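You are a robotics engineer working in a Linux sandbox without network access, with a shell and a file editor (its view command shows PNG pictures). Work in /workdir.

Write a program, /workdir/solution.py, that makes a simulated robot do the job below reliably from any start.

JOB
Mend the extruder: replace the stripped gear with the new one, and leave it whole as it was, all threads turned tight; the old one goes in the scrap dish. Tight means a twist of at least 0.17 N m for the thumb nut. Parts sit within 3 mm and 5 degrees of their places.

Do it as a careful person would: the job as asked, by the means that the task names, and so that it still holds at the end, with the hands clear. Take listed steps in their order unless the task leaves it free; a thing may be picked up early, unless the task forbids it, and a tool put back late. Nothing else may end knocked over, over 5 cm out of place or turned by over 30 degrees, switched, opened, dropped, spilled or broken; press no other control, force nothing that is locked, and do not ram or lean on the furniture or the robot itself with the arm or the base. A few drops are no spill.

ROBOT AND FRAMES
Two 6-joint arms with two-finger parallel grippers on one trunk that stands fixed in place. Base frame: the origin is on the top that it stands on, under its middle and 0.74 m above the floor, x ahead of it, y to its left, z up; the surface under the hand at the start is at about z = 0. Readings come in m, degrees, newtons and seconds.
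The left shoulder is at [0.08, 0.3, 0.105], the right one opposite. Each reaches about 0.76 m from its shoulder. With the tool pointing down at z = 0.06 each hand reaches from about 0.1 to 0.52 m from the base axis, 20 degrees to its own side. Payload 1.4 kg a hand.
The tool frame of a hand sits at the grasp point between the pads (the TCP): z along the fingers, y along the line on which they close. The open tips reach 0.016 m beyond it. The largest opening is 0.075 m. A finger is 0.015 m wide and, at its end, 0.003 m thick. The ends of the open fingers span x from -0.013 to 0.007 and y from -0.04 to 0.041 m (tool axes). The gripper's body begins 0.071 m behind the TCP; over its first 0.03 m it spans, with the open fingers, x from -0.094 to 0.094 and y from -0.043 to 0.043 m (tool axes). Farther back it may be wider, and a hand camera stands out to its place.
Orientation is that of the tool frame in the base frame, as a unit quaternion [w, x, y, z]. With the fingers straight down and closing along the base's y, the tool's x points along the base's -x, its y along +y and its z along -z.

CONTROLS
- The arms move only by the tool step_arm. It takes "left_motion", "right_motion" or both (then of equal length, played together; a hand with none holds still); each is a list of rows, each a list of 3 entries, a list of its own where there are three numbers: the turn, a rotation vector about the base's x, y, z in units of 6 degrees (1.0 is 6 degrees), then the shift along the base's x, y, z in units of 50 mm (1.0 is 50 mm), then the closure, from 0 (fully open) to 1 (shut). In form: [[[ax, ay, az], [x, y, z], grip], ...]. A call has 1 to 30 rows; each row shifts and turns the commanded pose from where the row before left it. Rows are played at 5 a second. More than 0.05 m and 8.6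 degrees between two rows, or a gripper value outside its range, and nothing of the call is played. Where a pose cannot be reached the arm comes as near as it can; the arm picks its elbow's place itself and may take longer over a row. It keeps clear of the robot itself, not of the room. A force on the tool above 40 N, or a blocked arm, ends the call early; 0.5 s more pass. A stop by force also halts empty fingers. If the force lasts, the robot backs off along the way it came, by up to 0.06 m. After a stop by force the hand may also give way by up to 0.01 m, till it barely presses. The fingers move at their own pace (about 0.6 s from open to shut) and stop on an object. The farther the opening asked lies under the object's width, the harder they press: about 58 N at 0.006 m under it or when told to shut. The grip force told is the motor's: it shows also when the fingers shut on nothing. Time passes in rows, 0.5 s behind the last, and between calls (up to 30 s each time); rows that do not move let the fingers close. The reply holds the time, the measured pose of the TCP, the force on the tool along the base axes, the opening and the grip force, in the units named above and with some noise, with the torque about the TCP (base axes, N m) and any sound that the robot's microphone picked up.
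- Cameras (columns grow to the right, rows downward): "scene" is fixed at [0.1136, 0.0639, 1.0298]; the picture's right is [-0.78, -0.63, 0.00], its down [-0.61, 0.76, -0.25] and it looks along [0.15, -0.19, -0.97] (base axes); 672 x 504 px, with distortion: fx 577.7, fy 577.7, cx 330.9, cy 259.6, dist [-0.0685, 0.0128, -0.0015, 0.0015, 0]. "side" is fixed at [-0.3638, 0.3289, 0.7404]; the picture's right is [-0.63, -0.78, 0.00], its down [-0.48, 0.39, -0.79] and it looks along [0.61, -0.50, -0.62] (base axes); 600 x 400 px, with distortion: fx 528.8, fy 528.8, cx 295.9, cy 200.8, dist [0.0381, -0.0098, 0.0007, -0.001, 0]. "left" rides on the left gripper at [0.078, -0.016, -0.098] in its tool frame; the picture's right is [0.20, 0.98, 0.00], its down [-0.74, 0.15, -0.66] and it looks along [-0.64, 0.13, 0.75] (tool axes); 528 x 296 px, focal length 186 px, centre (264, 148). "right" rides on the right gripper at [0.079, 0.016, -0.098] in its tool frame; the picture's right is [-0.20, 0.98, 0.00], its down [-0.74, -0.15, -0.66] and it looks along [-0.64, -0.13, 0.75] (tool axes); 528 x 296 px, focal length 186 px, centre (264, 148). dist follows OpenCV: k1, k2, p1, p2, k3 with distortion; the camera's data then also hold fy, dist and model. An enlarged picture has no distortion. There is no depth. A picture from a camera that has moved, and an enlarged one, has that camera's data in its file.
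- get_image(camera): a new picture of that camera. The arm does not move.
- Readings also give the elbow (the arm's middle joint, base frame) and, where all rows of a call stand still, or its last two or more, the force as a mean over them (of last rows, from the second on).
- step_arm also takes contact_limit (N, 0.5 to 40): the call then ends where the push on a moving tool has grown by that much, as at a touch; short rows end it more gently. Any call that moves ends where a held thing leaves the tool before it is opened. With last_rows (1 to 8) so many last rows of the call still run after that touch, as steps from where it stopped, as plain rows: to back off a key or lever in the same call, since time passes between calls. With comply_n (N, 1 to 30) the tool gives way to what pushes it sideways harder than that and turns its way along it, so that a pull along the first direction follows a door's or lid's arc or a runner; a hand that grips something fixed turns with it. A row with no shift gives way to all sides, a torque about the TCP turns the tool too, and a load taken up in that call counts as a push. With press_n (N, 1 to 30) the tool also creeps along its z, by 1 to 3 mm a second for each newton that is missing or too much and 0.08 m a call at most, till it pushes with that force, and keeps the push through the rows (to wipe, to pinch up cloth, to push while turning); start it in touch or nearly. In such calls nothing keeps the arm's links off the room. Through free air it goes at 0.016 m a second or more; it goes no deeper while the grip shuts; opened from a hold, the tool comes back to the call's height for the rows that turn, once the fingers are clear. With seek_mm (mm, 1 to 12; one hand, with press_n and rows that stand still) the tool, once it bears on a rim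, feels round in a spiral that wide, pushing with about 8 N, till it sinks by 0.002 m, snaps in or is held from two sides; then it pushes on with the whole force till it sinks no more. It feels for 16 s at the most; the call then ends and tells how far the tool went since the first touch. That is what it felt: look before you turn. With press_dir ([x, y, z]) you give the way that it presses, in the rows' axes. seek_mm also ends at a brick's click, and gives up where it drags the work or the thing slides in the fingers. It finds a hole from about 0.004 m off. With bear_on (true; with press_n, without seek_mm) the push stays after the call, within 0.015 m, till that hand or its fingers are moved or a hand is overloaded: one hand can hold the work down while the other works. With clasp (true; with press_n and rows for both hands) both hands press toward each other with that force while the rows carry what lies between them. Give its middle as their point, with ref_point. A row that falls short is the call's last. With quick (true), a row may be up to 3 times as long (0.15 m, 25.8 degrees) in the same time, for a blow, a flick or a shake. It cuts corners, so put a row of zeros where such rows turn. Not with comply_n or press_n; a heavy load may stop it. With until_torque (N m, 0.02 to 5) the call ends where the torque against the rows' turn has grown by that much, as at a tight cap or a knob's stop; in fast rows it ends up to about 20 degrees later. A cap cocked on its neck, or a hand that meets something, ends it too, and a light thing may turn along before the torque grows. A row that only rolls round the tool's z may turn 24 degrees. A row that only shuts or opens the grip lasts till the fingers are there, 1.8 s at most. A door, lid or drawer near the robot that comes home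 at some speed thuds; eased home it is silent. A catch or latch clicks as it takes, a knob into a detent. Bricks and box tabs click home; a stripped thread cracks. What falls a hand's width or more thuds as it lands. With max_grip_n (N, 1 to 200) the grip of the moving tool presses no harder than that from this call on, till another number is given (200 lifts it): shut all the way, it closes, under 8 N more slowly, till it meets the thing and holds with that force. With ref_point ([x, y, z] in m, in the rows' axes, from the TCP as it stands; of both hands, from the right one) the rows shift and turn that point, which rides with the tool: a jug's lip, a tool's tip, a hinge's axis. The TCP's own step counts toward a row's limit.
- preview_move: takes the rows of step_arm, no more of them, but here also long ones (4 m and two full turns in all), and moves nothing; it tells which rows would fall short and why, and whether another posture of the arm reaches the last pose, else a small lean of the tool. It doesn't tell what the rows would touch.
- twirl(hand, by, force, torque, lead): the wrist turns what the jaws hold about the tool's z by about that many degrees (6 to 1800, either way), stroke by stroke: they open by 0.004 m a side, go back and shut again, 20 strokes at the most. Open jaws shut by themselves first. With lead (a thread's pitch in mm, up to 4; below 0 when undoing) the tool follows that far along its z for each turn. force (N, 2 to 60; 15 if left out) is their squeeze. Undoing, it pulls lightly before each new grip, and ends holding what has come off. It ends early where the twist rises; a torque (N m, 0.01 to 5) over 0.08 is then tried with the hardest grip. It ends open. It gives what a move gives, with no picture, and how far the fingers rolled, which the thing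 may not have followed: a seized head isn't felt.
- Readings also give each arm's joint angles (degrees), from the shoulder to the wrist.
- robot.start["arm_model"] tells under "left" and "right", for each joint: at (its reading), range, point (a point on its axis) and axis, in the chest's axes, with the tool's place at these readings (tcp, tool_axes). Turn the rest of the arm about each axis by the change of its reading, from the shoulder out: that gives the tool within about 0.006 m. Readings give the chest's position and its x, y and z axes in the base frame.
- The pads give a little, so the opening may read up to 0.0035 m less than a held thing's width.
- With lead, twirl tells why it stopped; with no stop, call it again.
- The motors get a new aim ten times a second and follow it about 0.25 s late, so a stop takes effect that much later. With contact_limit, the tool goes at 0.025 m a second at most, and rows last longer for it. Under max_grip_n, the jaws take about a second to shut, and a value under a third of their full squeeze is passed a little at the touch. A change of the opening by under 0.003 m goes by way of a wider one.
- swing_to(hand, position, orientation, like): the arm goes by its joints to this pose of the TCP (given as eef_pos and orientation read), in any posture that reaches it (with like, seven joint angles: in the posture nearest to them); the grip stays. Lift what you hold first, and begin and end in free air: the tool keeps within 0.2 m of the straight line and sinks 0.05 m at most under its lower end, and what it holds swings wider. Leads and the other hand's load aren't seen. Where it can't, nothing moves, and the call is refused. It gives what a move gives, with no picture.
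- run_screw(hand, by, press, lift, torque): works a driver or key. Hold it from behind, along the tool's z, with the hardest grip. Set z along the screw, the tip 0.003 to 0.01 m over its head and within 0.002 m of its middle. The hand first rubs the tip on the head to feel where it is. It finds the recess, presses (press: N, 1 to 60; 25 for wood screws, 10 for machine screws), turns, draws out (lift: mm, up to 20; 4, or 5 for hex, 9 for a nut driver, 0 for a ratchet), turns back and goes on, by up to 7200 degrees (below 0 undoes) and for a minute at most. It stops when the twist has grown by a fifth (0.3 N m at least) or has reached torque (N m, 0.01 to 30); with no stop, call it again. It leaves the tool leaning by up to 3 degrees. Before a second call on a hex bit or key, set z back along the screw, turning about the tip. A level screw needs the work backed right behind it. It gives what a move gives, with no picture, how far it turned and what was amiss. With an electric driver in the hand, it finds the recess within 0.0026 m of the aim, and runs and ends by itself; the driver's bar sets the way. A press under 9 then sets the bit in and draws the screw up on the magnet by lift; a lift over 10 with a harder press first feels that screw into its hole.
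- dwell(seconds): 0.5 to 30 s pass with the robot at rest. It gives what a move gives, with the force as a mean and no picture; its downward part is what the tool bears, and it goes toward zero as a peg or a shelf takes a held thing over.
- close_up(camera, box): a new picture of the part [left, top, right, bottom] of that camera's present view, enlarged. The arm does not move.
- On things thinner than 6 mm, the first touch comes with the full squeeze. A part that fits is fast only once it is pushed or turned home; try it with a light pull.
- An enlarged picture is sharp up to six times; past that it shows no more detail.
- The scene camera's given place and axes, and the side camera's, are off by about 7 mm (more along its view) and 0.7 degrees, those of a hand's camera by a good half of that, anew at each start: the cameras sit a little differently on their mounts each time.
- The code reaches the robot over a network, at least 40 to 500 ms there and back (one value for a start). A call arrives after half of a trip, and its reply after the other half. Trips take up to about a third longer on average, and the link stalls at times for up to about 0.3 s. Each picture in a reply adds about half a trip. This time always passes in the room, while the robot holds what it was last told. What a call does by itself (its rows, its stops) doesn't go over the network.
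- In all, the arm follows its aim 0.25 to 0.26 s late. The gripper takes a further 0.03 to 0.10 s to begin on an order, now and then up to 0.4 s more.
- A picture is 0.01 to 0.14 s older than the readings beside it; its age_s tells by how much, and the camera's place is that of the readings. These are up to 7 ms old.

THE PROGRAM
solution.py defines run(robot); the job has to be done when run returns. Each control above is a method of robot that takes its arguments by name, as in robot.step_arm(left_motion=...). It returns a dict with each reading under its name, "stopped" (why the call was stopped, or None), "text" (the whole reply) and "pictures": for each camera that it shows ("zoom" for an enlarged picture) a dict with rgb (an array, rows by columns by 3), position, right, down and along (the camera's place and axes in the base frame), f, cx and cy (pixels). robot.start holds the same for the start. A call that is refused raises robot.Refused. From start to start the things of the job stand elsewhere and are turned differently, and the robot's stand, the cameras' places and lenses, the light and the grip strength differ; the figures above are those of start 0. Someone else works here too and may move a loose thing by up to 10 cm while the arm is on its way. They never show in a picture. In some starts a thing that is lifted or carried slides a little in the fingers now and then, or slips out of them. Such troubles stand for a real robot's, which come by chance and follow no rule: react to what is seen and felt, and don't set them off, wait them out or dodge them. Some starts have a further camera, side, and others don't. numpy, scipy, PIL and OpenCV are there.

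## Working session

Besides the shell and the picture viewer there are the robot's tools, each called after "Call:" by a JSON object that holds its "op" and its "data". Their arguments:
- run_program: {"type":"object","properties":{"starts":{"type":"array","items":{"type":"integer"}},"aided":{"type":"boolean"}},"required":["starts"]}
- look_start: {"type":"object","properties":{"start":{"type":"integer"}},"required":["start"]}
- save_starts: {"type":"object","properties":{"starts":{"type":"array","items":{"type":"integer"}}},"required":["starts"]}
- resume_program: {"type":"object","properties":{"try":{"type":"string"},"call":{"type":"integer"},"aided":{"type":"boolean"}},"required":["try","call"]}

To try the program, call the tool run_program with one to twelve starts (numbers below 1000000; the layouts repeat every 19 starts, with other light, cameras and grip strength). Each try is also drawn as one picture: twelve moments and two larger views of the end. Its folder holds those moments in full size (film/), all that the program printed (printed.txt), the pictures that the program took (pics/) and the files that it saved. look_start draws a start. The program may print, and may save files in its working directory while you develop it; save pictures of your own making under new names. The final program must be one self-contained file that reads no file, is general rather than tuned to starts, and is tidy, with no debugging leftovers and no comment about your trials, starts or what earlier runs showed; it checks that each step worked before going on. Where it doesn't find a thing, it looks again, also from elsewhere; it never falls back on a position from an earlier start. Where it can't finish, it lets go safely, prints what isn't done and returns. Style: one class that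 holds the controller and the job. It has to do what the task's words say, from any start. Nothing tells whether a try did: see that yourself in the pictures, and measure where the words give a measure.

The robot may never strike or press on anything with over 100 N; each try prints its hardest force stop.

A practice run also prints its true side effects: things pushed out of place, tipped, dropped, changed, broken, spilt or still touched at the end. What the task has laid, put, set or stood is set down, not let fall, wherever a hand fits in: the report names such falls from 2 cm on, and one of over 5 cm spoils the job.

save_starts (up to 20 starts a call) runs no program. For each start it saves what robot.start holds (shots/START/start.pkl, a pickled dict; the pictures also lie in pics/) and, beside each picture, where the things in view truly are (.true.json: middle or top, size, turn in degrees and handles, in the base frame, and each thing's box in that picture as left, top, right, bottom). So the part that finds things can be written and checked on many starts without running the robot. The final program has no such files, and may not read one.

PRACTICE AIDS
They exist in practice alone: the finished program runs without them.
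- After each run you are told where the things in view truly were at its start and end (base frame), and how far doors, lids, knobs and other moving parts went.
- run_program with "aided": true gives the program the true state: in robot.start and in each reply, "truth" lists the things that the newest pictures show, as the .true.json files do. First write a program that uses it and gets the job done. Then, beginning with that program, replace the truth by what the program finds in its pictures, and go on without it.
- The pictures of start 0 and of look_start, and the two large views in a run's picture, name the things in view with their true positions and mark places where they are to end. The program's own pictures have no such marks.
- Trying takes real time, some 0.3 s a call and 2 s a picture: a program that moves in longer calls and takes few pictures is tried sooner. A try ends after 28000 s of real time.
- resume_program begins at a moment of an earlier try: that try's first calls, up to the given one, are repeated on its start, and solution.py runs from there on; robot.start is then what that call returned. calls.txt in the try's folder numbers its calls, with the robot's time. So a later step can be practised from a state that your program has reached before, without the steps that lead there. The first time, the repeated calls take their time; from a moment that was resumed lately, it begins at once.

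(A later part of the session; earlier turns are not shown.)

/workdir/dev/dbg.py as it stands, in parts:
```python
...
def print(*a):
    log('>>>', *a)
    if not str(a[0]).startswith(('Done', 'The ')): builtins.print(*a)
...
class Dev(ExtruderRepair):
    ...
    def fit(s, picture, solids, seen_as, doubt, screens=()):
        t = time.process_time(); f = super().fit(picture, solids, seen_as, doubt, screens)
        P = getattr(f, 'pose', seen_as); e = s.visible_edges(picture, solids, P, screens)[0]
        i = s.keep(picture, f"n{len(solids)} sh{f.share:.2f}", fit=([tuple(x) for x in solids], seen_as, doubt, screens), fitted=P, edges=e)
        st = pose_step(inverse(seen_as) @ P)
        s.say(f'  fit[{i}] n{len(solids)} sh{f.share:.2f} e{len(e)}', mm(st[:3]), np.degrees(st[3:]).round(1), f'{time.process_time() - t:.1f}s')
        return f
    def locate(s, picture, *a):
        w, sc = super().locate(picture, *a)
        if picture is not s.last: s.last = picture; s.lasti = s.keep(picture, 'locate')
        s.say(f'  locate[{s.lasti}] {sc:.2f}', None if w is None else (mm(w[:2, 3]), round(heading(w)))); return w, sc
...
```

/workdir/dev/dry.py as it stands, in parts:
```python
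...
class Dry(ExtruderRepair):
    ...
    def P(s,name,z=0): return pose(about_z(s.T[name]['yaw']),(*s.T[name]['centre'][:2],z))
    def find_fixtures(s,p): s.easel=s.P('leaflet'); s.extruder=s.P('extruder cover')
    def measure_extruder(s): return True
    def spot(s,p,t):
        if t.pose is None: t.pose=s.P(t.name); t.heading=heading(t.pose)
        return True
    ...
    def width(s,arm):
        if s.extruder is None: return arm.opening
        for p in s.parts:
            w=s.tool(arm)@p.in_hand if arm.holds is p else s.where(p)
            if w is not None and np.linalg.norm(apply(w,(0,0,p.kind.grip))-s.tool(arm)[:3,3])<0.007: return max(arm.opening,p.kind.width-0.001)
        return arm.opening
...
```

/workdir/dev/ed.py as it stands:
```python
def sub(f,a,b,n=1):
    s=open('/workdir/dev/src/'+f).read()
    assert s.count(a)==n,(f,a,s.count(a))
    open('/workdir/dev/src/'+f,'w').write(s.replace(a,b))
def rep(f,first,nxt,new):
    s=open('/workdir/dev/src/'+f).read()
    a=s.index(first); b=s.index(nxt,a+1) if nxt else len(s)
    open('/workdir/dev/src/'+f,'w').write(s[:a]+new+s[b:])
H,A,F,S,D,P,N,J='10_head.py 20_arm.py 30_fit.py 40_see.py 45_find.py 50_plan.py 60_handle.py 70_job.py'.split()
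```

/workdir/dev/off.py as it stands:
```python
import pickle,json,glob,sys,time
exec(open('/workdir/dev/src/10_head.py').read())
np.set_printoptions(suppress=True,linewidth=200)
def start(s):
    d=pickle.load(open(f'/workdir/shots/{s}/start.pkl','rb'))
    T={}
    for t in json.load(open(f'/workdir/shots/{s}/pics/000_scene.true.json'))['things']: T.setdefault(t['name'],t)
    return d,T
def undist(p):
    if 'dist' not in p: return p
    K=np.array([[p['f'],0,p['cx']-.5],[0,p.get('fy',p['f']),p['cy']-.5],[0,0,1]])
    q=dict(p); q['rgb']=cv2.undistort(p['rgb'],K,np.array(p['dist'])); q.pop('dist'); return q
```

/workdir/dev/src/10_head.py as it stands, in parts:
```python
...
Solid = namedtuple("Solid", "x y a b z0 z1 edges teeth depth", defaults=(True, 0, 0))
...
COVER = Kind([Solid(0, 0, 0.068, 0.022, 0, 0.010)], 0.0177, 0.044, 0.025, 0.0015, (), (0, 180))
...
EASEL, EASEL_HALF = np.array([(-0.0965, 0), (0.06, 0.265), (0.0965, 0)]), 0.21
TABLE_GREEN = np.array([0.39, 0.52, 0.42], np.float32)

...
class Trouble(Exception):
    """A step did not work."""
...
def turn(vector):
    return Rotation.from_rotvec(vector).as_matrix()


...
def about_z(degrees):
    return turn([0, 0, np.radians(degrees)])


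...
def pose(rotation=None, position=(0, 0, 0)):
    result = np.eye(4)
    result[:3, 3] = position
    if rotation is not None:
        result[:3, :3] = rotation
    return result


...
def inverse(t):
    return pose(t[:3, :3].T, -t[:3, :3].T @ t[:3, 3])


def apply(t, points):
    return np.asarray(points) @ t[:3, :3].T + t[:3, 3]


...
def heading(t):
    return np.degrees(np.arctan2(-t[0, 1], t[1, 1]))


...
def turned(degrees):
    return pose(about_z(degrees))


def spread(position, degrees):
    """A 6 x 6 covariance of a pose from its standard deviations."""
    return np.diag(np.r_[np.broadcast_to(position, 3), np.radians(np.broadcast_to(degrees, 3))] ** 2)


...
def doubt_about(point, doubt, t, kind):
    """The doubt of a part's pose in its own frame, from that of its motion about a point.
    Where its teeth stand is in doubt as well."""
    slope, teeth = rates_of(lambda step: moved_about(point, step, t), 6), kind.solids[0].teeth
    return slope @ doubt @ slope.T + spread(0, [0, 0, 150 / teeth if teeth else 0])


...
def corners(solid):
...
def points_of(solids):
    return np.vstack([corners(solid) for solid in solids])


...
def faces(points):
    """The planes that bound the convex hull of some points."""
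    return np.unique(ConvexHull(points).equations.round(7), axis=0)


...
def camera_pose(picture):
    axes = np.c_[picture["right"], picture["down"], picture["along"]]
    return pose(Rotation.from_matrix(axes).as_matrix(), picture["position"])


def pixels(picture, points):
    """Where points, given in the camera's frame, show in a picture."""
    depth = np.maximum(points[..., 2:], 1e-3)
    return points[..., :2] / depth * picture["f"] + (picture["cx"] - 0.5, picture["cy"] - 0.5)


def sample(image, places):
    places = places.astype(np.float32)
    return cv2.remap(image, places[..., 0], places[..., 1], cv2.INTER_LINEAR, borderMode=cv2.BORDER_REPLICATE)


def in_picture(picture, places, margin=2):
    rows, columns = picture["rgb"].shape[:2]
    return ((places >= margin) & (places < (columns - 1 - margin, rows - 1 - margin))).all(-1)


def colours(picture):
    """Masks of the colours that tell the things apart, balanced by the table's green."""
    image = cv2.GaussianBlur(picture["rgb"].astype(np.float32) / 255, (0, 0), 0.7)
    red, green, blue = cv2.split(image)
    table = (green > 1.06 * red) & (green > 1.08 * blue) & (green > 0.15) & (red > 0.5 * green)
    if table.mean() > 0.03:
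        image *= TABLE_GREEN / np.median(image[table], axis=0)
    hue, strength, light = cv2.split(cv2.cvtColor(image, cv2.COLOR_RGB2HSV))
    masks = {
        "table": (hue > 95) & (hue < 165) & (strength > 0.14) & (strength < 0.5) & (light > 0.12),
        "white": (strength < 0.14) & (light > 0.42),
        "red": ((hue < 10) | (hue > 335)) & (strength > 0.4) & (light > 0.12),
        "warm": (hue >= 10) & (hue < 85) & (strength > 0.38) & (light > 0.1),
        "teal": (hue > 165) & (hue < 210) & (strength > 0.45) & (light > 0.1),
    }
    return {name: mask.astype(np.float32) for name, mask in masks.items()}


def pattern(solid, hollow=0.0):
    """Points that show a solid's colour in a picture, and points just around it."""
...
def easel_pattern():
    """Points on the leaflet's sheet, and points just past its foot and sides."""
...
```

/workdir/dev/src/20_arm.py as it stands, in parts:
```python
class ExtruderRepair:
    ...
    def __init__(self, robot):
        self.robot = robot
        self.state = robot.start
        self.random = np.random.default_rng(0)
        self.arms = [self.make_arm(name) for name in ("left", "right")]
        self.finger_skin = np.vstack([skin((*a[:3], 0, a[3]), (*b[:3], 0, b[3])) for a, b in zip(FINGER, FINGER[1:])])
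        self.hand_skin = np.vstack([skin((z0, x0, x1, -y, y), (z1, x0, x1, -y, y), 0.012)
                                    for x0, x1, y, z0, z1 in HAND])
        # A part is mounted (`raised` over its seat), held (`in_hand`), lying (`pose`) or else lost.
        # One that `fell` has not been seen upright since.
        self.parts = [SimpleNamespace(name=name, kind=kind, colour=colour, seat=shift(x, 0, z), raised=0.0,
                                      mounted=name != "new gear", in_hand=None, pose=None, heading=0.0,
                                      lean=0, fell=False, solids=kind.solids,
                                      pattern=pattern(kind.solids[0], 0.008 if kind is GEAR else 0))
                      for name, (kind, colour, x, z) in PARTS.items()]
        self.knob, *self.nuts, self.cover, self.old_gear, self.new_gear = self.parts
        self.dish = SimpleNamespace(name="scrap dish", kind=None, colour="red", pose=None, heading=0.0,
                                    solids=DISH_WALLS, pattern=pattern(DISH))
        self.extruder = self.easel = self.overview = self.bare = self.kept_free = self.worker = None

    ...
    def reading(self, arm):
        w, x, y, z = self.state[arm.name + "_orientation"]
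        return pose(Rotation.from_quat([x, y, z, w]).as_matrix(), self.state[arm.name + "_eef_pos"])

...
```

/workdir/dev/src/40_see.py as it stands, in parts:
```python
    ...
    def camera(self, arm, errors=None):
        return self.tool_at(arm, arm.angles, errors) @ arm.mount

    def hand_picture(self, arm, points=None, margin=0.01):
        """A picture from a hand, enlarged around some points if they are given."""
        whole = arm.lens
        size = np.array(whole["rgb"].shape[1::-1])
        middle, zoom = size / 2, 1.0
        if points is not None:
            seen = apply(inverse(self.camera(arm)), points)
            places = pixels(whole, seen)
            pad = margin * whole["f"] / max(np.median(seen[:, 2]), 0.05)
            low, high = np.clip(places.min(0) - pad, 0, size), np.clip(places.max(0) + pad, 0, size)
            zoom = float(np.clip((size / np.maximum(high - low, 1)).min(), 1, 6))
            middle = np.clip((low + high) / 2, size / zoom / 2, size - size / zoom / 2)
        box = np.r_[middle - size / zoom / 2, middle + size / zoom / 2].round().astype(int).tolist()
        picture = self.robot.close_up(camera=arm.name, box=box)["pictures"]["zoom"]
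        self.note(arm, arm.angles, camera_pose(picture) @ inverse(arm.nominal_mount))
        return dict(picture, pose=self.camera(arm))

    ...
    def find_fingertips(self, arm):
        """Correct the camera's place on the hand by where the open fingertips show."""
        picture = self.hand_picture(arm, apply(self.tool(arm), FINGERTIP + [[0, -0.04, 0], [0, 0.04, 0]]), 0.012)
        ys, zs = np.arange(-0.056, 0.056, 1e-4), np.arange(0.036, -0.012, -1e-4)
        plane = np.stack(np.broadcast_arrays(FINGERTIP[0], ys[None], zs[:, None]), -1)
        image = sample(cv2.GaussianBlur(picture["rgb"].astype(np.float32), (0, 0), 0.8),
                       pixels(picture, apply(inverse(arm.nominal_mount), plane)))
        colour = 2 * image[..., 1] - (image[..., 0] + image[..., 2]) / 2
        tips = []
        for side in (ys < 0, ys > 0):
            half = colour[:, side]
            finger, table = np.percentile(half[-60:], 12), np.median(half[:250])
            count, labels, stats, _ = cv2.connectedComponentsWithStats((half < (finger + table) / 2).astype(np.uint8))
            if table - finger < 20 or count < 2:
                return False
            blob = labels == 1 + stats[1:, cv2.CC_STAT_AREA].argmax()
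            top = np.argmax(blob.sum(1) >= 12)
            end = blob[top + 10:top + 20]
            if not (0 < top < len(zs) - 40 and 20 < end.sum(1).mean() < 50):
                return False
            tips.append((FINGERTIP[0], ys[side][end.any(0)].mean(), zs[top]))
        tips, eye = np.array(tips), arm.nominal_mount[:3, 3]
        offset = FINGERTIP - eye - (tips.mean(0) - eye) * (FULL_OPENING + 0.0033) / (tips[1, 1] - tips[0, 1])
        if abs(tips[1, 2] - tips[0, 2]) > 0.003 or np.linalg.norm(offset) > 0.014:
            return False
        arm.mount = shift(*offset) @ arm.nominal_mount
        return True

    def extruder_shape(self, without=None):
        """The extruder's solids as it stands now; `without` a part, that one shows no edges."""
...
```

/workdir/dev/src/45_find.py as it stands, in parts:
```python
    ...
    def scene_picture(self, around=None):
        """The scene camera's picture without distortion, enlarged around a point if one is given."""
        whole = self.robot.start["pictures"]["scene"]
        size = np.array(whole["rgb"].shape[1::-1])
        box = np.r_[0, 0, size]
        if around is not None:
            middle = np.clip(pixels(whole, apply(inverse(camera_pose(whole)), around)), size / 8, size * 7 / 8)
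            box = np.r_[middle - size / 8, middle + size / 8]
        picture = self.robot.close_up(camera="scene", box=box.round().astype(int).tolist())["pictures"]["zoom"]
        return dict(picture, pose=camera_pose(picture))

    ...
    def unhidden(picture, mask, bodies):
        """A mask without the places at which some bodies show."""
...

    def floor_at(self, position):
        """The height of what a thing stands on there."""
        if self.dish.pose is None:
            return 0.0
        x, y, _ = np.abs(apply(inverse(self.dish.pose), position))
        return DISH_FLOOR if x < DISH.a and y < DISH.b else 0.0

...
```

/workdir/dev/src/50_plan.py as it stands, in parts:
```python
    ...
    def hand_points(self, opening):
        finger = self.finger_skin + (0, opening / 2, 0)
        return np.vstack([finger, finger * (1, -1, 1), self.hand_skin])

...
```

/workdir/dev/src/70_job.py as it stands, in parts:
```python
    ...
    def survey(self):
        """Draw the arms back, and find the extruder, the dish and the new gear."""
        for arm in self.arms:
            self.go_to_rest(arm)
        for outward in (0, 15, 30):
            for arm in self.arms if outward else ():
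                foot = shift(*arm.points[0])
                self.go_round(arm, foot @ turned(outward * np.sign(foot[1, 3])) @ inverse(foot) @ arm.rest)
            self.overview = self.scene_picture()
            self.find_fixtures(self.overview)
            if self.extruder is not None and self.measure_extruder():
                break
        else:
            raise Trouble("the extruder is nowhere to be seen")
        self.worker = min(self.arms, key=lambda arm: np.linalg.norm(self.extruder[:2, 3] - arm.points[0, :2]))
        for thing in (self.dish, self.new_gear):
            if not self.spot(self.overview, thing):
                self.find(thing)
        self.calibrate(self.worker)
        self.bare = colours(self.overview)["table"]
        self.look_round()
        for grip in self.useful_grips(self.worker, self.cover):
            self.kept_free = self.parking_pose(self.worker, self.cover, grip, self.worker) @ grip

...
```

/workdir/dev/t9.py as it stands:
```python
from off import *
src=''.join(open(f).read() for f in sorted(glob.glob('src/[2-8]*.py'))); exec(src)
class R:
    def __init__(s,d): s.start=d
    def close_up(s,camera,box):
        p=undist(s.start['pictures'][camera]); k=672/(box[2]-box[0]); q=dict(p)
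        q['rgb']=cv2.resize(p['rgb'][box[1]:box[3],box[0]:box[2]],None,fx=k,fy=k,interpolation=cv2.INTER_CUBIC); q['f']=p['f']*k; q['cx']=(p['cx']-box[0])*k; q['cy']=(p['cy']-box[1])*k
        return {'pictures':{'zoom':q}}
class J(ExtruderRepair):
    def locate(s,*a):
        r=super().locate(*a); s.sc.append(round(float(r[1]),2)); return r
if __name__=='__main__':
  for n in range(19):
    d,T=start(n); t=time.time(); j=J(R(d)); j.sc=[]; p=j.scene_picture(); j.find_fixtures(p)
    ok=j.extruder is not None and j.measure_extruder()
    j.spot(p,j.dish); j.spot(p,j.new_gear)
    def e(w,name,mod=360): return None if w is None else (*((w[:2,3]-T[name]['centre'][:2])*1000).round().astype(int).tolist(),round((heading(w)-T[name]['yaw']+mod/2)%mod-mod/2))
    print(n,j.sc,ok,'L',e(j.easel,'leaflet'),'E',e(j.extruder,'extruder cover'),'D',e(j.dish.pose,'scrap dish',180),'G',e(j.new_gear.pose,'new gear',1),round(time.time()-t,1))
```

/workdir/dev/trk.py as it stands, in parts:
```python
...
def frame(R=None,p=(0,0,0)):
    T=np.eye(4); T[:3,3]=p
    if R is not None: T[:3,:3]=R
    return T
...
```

```bash
cd /workdir/dev; ls ../shots | wc -l; cat > t10.py <<'E'
from t9 import *
import os
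from multiprocessing import Pool
def one(n):
    d,T=start(n); t=time.process_time(); j=J(R(d)); j.sc=[]; p=j.scene_picture()
    if hasattr(j,'find_easel'): ok=j.find_fixtures(p)
    else: j.find_fixtures(p); ok=j.extruder is not None and j.measure_extruder()
    if not ok: j.extruder=None
    j.spot(p,j.dish); j.spot(p,j.new_gear)
    def e(w,name,mod=360): return 'unseen' if name not in T else None if w is None else (*((w[:2,3]-T[name]['centre'][:2])*1000).round().astype(int).tolist(),round((heading(w)-T[name]['yaw']+mod/2)%mod-mod/2))
    r=dict(L=e(j.easel,'leaflet'),E=e(j.extruder,'extruder cover'),D=e(j.dish.pose,'scrap dish',180),G=e(j.new_gear.pose,'new gear',1))
    bad=[k for k,v in r.items() if v is None or (v!='unseen' and (np.hypot(*v[:2])>45 or abs(v[2])>(5 if k!='D' else 10)))]
    return n,bad,r,round(time.process_time()-t,1),getattr(j,'notes','')
if __name__=='__main__':
    ns=[int(a) for a in sys.argv[1:]] or sorted(map(int,os.listdir('/workdir/shots')))
    with Pool(2) as P: out=P.map(one,ns,1)
    pickle.dump(out,open('/tmp/t10.pkl','wb'))
    for o in out:
        if o[1] or sys.argv[1:]: print(*o)
    print(len(out),'mean cpu',np.mean([o[3] for o in out]).round(1))
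E
export OMP_NUM_THREADS=1 OPENBLAS_NUM_THREADS=1; timeout 560 python3 t10.py; python3 - <<'E'
import os; os.chdir('/workdir/dev'); exec(open('off.py').read())
for n in range(19):
    d,T=start(n); L=T['leaflet']; x,y=L['centre'][:2]; a=np.radians(L['yaw']); print(n,round(x,2),round(y,2),L['yaw'],round((y*np.cos(a)-x*np.sin(a))/np.hypot(x,y),2),end=' | ')
E
```

```text
79
2 ['L', 'E'] {'L': (-106, -89, 89), 'E': None, 'D': (-5, -1, 1), 'G': (-8, 0, 0)} 0.8 
5 ['L', 'E'] {'L': (11, -129, 74), 'E': None, 'D': (0, 17, -1), 'G': (0, 18, 0)} 0.9 
6 ['L'] {'L': (-10, -65, 2), 'E': (-12, -11, 0), 'D': (-9, -14, 1), 'G': (-11, -11, 0)} 1.5 
116 ['L', 'E'] {'L': (-29, -140, 88), 'E': None, 'D': (-4, -10, 1), 'G': (-6, -11, 0)} 2.3 
126 ['L'] {'L': (-19, -127, 85), 'E': (-12, 2, 0), 'D': (-11, 0, 1), 'G': (-12, 1, 0)} 1.6 
210 ['L'] {'L': (23, -46, 1), 'E': (8, -6, 0), 'D': (11, -5, 1), 'G': (9, -4, 0)} 1.7 
229 ['L', 'G'] {'L': None, 'E': (8, 13, -1), 'D': (6, 13, -1), 'G': None} 1.8 
234 ['L'] {'L': (-3, -73, 1), 'E': (-4, -18, 0), 'D': (-3, -19, 0), 'G': (-4, -18, 0)} 1.5 
249 ['L', 'E'] {'L': (-40, -113, 93), 'E': None, 'D': (16, -11, 0), 'G': (13, -9, 0)} 1.0 
259 ['L'] {'L': (-6, -58, 0), 'E': (7, -4, 0), 'D': (7, -6, 0), 'G': (7, -6, 0)} 1.7 
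79 mean cpu 1.8
0 0.53 -0.01 -72.0 0.95 | 1 0.55 0.16 -72.0 1.0 | 2 0.42 0.23 -105.0 0.73 | 3 0.43 0.15 -90.0 0.94 | 4 0.56 0.03 -88.0 1.0 | 5 0.4 0.12 -96.0 0.92 | 6 0.46 0.15 -90.0 0.95 | 7 0.5 0.03 -94.0 0.99 | 8 0.42 -0.0 -90.0 1.0 | 9 0.49 -0.05 -84.0 0.98 | 10 0.56 -0.04 -83.0 0.98 | 11 0.53 0.02 -84.0 1.0 | 12 0.53 0.13 -107.0 0.86 | 13 0.55 -0.1 -103.0 1.0 | 14 0.46 0.2 -97.0 0.86 | 15 0.46 0.06 -75.0 0.99 | 16 0.5 0.14 -74.0 1.0 | 17 0.56 -0.03 -147.0 0.59 | 18 0.46 0.04 -81.0 1.0 | 
```

```bash
cd /workdir/dev; python3 - <<'E'
import cv2,numpy as np
ims=[]
for n in (2,5,6,126,210,229,234,249):
    a=cv2.resize(cv2.imread(f'/workdir/shots/{n}/pics/000_scene.png'),(440,330),interpolation=cv2.INTER_AREA); cv2.putText(a,str(n),(4,18),0,.6,(0,255,255),2); ims.append(a)
cv2.imwrite('/tmp/m1.png',np.vstack([np.hstack(ims[:4]),np.hstack(ims[4:])]))
E
```

```text
(no output)
```

View /tmp/m1.png

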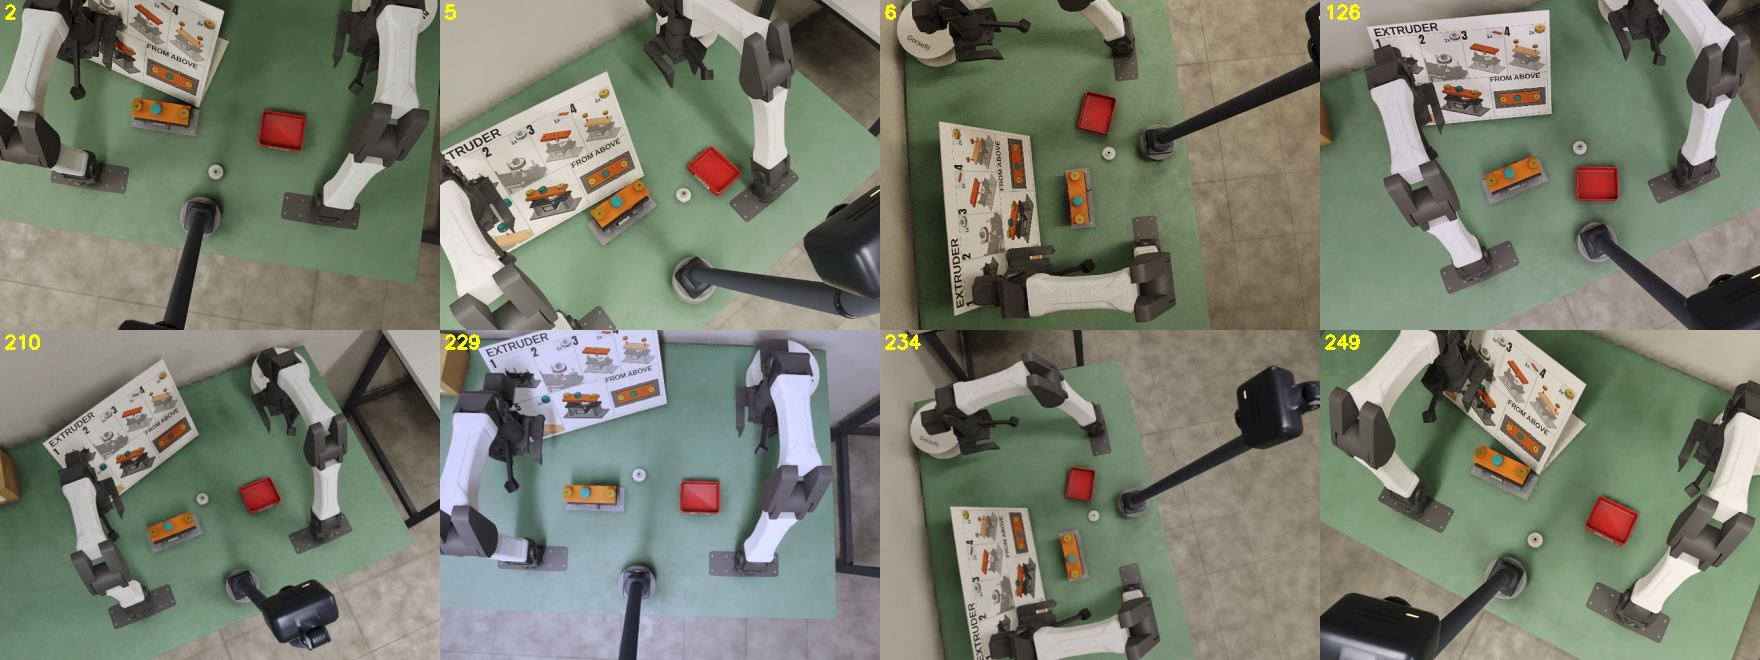

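```bash
cd /workdir/dev; cat > /tmp/a.py <<'E'
import os; os.chdir('/workdir/dev'); exec(open('off.py').read())
rows=[]
for n in sorted(map(int,os.listdir('../shots'))):
    d,T=start(n)
    for cam in ('scene','left','right'):
        p=undist(d['pictures'][cam]); im=cv2.GaussianBlur(p['rgb'].astype(np.float32)/255,(0,0),.7)
        if cam=='scene': pts=np.array([(x,y,0) for x in np.arange(0.05,.4,.01) for y in np.arange(-.2,.2,.01)])
        else: pts=np.array([(x,d[cam+'_eef_pos'][1]+y,0) for x in np.arange(0.25,.38,.005) for y in np.arange(-.1,.1,.005)])
        q=pixels(p,apply(inverse(camera_pose(p)),pts)); q=q[in_picture(p,q)]
        c=np.median(sample(im,q[None])[0],0); r,g,b=c
        rows.append((n,'slr'.index(cam[0]),r/g,b/g,g*g/r/b,g))
A=np.array(rows)
for k in range(3):
    print(np.percentile(A[A[:,1]==k][:,2:],[0,3,50,97,100],axis=0).T.round(2).tolist())
print(A[(A[:,4]<1.35)|(A[:,3]>.93)|(A[:,2]>.92)].round(2))
E
python3 /tmp/a.py
```

```text
[[0.78, 0.79, 0.86, 0.92, 0.93], [0.7, 0.72, 0.79, 0.86, 1.0], [1.15, 1.37, 1.47, 1.62, 1.63], [0.36, 0.39, 0.48, 0.62, 0.65]]
[[0.74, 0.75, 0.82, 0.89, 0.97], [0.68, 0.69, 0.78, 0.84, 0.85], [1.36, 1.43, 1.57, 1.78, 1.83], [0.36, 0.39, 0.48, 0.65, 0.72]]
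[[0.73, 0.75, 0.81, 0.87, 0.89], [0.68, 0.71, 0.79, 0.83, 0.85], [1.39, 1.44, 1.57, 1.81, 1.87], [0.36, 0.38, 0.5, 0.68, 0.76]]
[[  6.     0.     0.93   0.7    1.52   0.42]
 [  8.     0.     0.9    0.83   1.34   0.56]
 [204.     1.     0.97   0.7    1.48   0.47]
 [229.     0.     0.87   1.     1.15   0.6 ]
 [236.     0.     0.92   0.76   1.42   0.51]
 [252.     0.     0.92   0.72   1.5    0.44]]
```

```bash
cd /workdir/dev; cat > /tmp/a.py <<'E'
import os; os.chdir('/workdir/dev'); exec(open('off.py').read())
def cast(picture):
    image = cv2.GaussianBlur(picture["rgb"].astype(np.float32) / 255, (0, 0), 2).reshape(-1, 3)
    pale = image[(image.min(1) > 0.55 * image.max(1)) & (image[:, 1] > 0.25)]
    greenness = pale[:, 1] ** 2 / pale[:, 0] / pale[:, 2]
    return TABLE_GREEN / np.median(pale[greenness > np.percentile(greenness, 80)], axis=0)
rows=[];W=[]
for n in sorted(map(int,os.listdir('../shots'))):
    d,T=start(n)
    for cam in ('scene','left','right'):
        p=undist(d['pictures'][cam]); im=cv2.GaussianBlur(p['rgb'].astype(np.float32)/255,(0,0),.7); raw=im.copy(); im*=cast(d['pictures'][cam])
        if cam=='scene': pts=np.array([(x,y,0) for x in np.arange(0.05,.4,.01) for y in np.arange(-.2,.2,.01)])
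        else: pts=np.array([(x,d[cam+'_eef_pos'][1]+y,0) for x in np.arange(0.25,.38,.005) for y in np.arange(-.1,.1,.005)])
        q=pixels(p,apply(inverse(camera_pose(p)),pts)); q=q[in_picture(p,q)]
        c=np.median(sample(im,q[None])[0],0); r,g,b=c
        rows.append((n,'slr'.index(cam[0]),r/g,b/g,g))
        if cam=='scene' and 'new gear' in T:
            red,green,blue=cv2.split(im); table=(green>1.06*red)&(green>1.08*blue)&(green>0.15)&(red>0.5*green)
            im*=TABLE_GREEN/np.median(im[table],axis=0)
            u=pixels(p,apply(inverse(camera_pose(p)),T['new gear']['centre'])).astype(int); w=im[u[1]-22:u[1]+22,u[0]-22:u[0]+22].reshape(-1,3); w=np.median(w[np.argsort(-w.min(1))[:100]],0); W.append((n,w[0]/w[1],w[2]/w[1],w[1]))
A=np.array(rows)
for k in range(3):
    print(np.percentile(A[A[:,1]==k][:,2:],[0,3,50,97,100],axis=0).T.round(2).tolist())
W=np.array(W); print(np.percentile(W[:,1:],[0,3,50,97,100],axis=0).T.round(2).tolist(), W[W[:,0]==229].round(2))
E
python3 /tmp/a.py
```

```text
[[0.77, 0.77, 0.8, 0.84, 0.89], [0.81, 0.82, 0.84, 0.87, 0.88], [0.5, 0.5, 0.56, 0.62, 0.68]]
[[0.74, 0.75, 0.78, 0.83, 0.87], [0.79, 0.81, 0.85, 0.9, 0.93], [0.48, 0.5, 0.62, 0.71, 0.76]]
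[[0.74, 0.75, 0.77, 0.8, 0.81], [0.79, 0.8, 0.85, 0.89, 0.89], [0.48, 0.52, 0.62, 0.7, 0.75]]
[[0.89, 0.9, 0.93, 0.98, 0.98], [0.92, 0.93, 0.96, 1.0, 1.05], [0.62, 0.64, 0.71, 0.84, 0.86]] [[229.     0.89   0.93   0.69]]
```

```bash
cd /workdir/dev; python3 - <<'E'
from ed import *
sub(H,'''def colours(picture):
    """Masks of the colours that tell the things apart, balanced by the table's green."""
    image = cv2.GaussianBlur(picture["rgb"].astype(np.float32) / 255, (0, 0), 0.7)
    red, green, blue = cv2.split(image)
    table = (green > 1.06 * red) & (green > 1.08 * blue) & (green > 0.15) & (red > 0.5 * green)
''','''def colour_gains(picture):
    """What undoes a camera's colour cast. The greenest of all that is pale in a wide view is the table."""
    image = cv2.GaussianBlur(picture["rgb"].astype(np.float32) / 255, (0, 0), 2).reshape(-1, 3)
    pale = image[(image.min(1) > 0.55 * image.max(1)) & (image[:, 1] > 0.2)]
    greenness = pale[:, 1] ** 2 / pale[:, 0] / pale[:, 2]
    return TABLE_GREEN / np.median(pale[greenness >= np.percentile(greenness, 75)], axis=0)


def colours(picture):
    """Masks of the colours that tell the things apart, balanced by the table's green."""
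    image = cv2.GaussianBlur(picture["rgb"].astype(np.float32) / 255 * picture["gains"], (0, 0), 0.7)
    red, green, blue = cv2.split(image)
    table = (green > 1.1 * red) & (green > 1.06 * blue) & (green > 0.15) & (red > 0.5 * green)
''')
sub(H,"(strength > 0.14)","(strength > 0.15)"); sub(H,"(strength < 0.14)","(strength < 0.15)")
sub(H,'''TABLE_GREEN =''','''# Its sheet, and the sheet's pose on it.
SHEET, SHEET_MIDDLE, SHEET_SLOPE = Solid(0, 0, EASEL_HALF, 0.154, -0.0002, 0), (0, *EASEL[:2].mean(0)), 59.4
TABLE_GREEN =''')
sub(A,'''        self.random = np''','''        self.gains = {name: colour_gains(picture) for name, picture in robot.start["pictures"].items()}
        self.random = np''')
sub(S,"return dict(picture, pose=self.camera(arm))","return dict(picture, pose=self.camera(arm), gains=self.gains[arm.name])")
sub(D,"return dict(picture, pose=camera_pose(picture))",'return dict(picture, pose=camera_pose(picture), gains=self.gains["scene"])')
sub(S,"[0, 0.04, 0]]), 0.012)","[0, 0.04, 0]]), 0.015)")
sub(S,"np.linalg.norm(offset) > 0.014","np.linalg.norm(offset) > 0.025")
sub(S,"zs = np.arange(-0.056, 0.056, 1e-4), np.arange(0.036, -0.012, -1e-4)","zs = np.arange(-0.058, 0.058, 1e-4), np.arange(0.038, -0.012, -1e-4)")
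rep(D,"    def find_fixtures","    def floor_at",'''    def arm_bodies(self):
        """The corners of convex bodies that enclose the arms as they stand."""
        bodies, ball = [], corners(Solid(0, 0, 0.055, None, -0.04, 0.06))
        for arm in self.arms:
            tool = self.tool(arm)
            joints = arm.points[0], self.state[arm.name + "_elbow"], apply(tool, (-0.044, 0, -0.24))
            bodies += [np.vstack([ball + a, ball + b]) for a, b in zip(joints, joints[1:])]
            bodies.append(apply(tool, self.hand_points(self.width(arm))))
        return bodies

    @staticmethod
    def on_table(picture, seen_as):
        """The level pose on the table that looks most like a pose in a camera's frame."""
        seen, eye = picture["pose"] @ seen_as, picture["pose"][:3, 3]
        return pose(about_z(heading(seen)), eye + (seen[:3, 3] - eye) * eye[2] / (eye[2] - seen[2, 3]))

    def find_extruder(self, picture):
        """Find the extruder in a picture of the scene. Its colours suggest places, and its outline decides."""
        masks, arms = colours(picture), self.arm_bodies()
        cover, best = self.unhidden(picture, np.maximum(masks["warm"], masks["teal"]), arms), 0.5
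        self.extruder = None
        for _ in range(6):
            where, score = self.locate(picture, cover, 1 - masks["white"],
                                       *(apply(self.cover.seat, points) for points in self.cover.pattern),
                                       self.before_robot)
            if score < 0.3 or best > 0.65:
                break
            close = self.scene_picture(apply(where, (0, 0, 0.06)))
            view, teal = inverse(close["pose"]), colours(close)["teal"]
            knob = apply(self.knob.seat, self.knob.pattern[0])
            where = max((where, where @ turned(180)),
                        key=lambda each: sample(teal, pixels(close, apply(view @ each, knob))[None]).mean())
            found = self.fit(close, self.extruder_shape(), view @ where, spread([0.003, 0.003, 0.008], [0.7, 0.7, 2]))
            if hasattr(self,'notes'): self.notes.append((round(float(score),2),round(float(found.share),2)))
            if found.share > best:
                best, self.extruder = found.share, self.on_table(close, found.pose)
            cover = self.unhidden(picture, cover, [apply(where @ self.cover.seat, points_of(COVER.solids))])

    def find_easel(self, picture):
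        """Find the leaflet's easel in a picture of the scene. The colours suggest a place for each way
        in which it may face the robot, and the outline of its sheet decides."""
        def allowed(draws):
            distance = np.hypot(*draws[:, :2].T)
            askew = (np.degrees(draws[:, 2] - np.arctan2(-draws[:, 0], draws[:, 1])) + 180) % 360 - 180
            return (draws[:, 0] > 0.1) & (distance > 0.3) & (distance < 0.8) & (np.abs(askew - facing) < 15)

        self.easel, best = None, 0.2
        masks, known, view = colours(picture), self.arm_bodies() + self.bodies(), inverse(picture["pose"])
        paper = self.unhidden(picture, np.maximum(masks["white"], 0.7 * (1 - masks["table"])), known)
        table = self.unhidden(picture, masks["table"], known)
        screens = [faces(apply(view, body)) for body in self.arm_bodies()]
        sheet = pose(turn([np.radians(SHEET_SLOPE), 0, 0]), SHEET_MIDDLE)
        for facing in range(-60, 61, 20):
            where, score = self.locate(picture, paper, table, *easel_pattern(), allowed)
            if score < 0.3:
                continue
            doubt = doubt_about(where[:3, 3], spread([0.02, 0.02, 0.005], [0.5, 0.5, 3]), where @ sheet, COVER)
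            found = self.fit(picture, [SHEET], view @ where @ sheet, doubt, screens)
            if hasattr(self,'notes'): self.notes.append((facing,round(float(score),2),round(float(found.share),2),getattr(found,'count',0)))
            if score * found.share > best:
                best, self.easel = score * found.share, self.on_table(picture, found.pose @ inverse(sheet))

''')
sub(J,'''            self.find_fixtures(self.overview)
            if self.extruder is not None and self.measure_extruder():
                break
        else:
            raise Trouble("the extruder is nowhere to be seen")
''','''            self.find_extruder(self.overview)
            self.find_easel(self.overview)
            if self.extruder is not None and self.easel is not None:
                break
        if self.extruder is None:
            raise Trouble("the extruder is nowhere to be seen")
''')
s=open('t10.py').read()
s=s.replace("""    if hasattr(j,'find_easel'): ok=j.find_fixtures(p)
    else: j.find_fixtures(p); ok=j.extruder is not None and j.measure_extruder()
    if not ok: j.extruder=None
""","""    j.notes=[]; j.find_extruder(p); j.find_easel(p)
""").replace("np.hypot(*v[:2])>45","np.hypot(*v[:2])>35")
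open('t10.py','w').write(s)
E
export OMP_NUM_THREADS=1 OPENBLAS_NUM_THREADS=1; timeout 560 python3 t10.py 0 2 5 6 17 116 126 210 229 234 249 259 | tr -d "'" | sed 's/, /,/g'
```

```text
0 [] {L: (-3,5,-1),E: (-3,7,0),D: (-3,7,-1),G: (-3,7,0)} 5.3 [(0.81,0.97),(-60,0.49,0.28,805),(-40,0.51,0.25,815),(-20,0.51,0.75,760),(0,0.8,1.0,938),(20,0.96,1.0,938),(40,0.73,1.0,938),(60,0.59,0.52,973)]
2 [] {L: (-8,3,0),E: (-9,3,1),D: (-4,-1,1),G: (-8,0,0)} 5.0 [(0.79,0.95),(-60,0.47,1.0,472),(-40,0.5,1.0,472),(-20,0.48,1.0,471),(0,0.41,0.24,357),(20,0.42,0.39,449),(40,0.53,0.53,693),(60,0.52,0.68,584)]
5 [] {L: (5,12,-1),E: (2,17,-1),D: (0,16,-1),G: (0,18,0)} 5.4 [(0.76,0.93),(-60,0.47,0.3,876),(-40,0.64,1.0,674),(-20,0.65,1.0,674),(0,0.61,1.0,674),(20,0.52,0.31,1092),(40,0.56,0.36,1092),(60,0.7,0.37,1092)]
6 [] {L: (-10,-10,1),E: (-12,-11,0),D: (-9,-14,1),G: (-11,-11,0)} 5.0 [(0.71,0.97),(-60,0.52,0.39,860),(-40,0.53,1.0,743),(-20,0.68,1.0,743),(0,0.66,1.0,743),(20,0.51,0.66,826),(40,0.49,0.29,743),(60,0.58,0.36,1042)]
17 [E] {L: (15,1,0),E: (92,-263,-12),D: (13,4,-1),G: (14,4,0)} 7.0 [(0.56,0.43),(0.34,0.56),(-60,0.76,1.0,724),(-40,0.76,1.0,724),(-20,0.62,0.55,699),(0,0.57,0.37,804),(20,0.51,0.3,1088),(40,0.56,0.42,951),(60,0.57,0.42,951)]
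116 [] {L: (-7,-8,0),E: (-8,-10,0),D: (-4,-10,1),G: (-6,-10,0)} 5.1 [(0.73,0.86),(-60,0.54,0.96,729),(-40,0.61,0.96,728),(-20,0.5,0.18,868),(0,0.48,0.17,875),(20,0.49,0.28,618),(40,0.62,0.43,1092),(60,0.65,0.42,1092)]
126 [] {L: (-10,-1,0),E: (-12,2,0),D: (-11,0,1),G: (-12,1,0)} 4.7 [(0.79,0.91),(-60,0.53,0.96,722),(-40,0.68,1.0,725),(-20,0.68,1.0,725),(0,0.55,0.7,759),(20,0.51,0.36,486),(40,0.52,0.38,758),(60,0.68,0.53,701)]
210 [] {L: (11,-6,0),E: (8,-6,0),D: (11,-5,1),G: (8,-5,0)} 5.4 [(0.73,0.9),(-60,0.59,0.26,982),(-40,0.59,0.25,979),(-20,0.59,0.97,759),(0,0.77,1.0,759),(20,0.77,1.0,759),(40,0.62,0.67,858),(60,0.52,0.32,936)]
229 [] {L: (12,8,-1),E: (8,13,-1),D: (6,12,-1),G: (6,11,0)} 4.7 [(0.79,0.97),(-60,0.56,0.33,620),(-40,0.55,0.31,582),(-20,0.61,0.92,467),(0,0.73,0.92,467),(20,0.72,0.92,467),(40,0.54,0.49,433),(60,0.46,0.39,576)]
234 [] {L: (-4,-22,0),E: (-4,-18,0),D: (-2,-20,1),G: (-4,-18,0)} 4.1 [(0.67,0.88),(-60,0.47,0.29,679),(-40,0.53,1.0,696),(-20,0.73,1.0,696),(0,0.73,1.0,696),(20,0.54,0.73,759),(40,0.5,0.22,916),(60,0.55,0.29,1092)]
249 [] {L: (15,-8,0),E: (13,-7,0),D: (16,-11,0),G: (13,-9,0)} 4.9 [(0.73,0.91),(-60,0.48,1.0,635),(-40,0.56,1.0,635),(-20,0.55,1.0,635),(0,0.43,0.44,925),(20,0.43,0.26,652),(40,0.52,0.32,1089),(60,0.54,0.48,756)]
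259 [] {L: (9,-8,0),E: (7,-4,0),D: (7,-7,0),G: (7,-6,0)} 4.6 [(0.74,0.92),(-60,0.52,1.0,683),(-40,0.7,1.0,684),(-20,0.7,1.0,684),(0,0.57,0.75,764),(20,0.53,0.32,551),(40,0.52,0.36,540),(60,0.71,0.51,693)]
12 mean cpu 5.1
```

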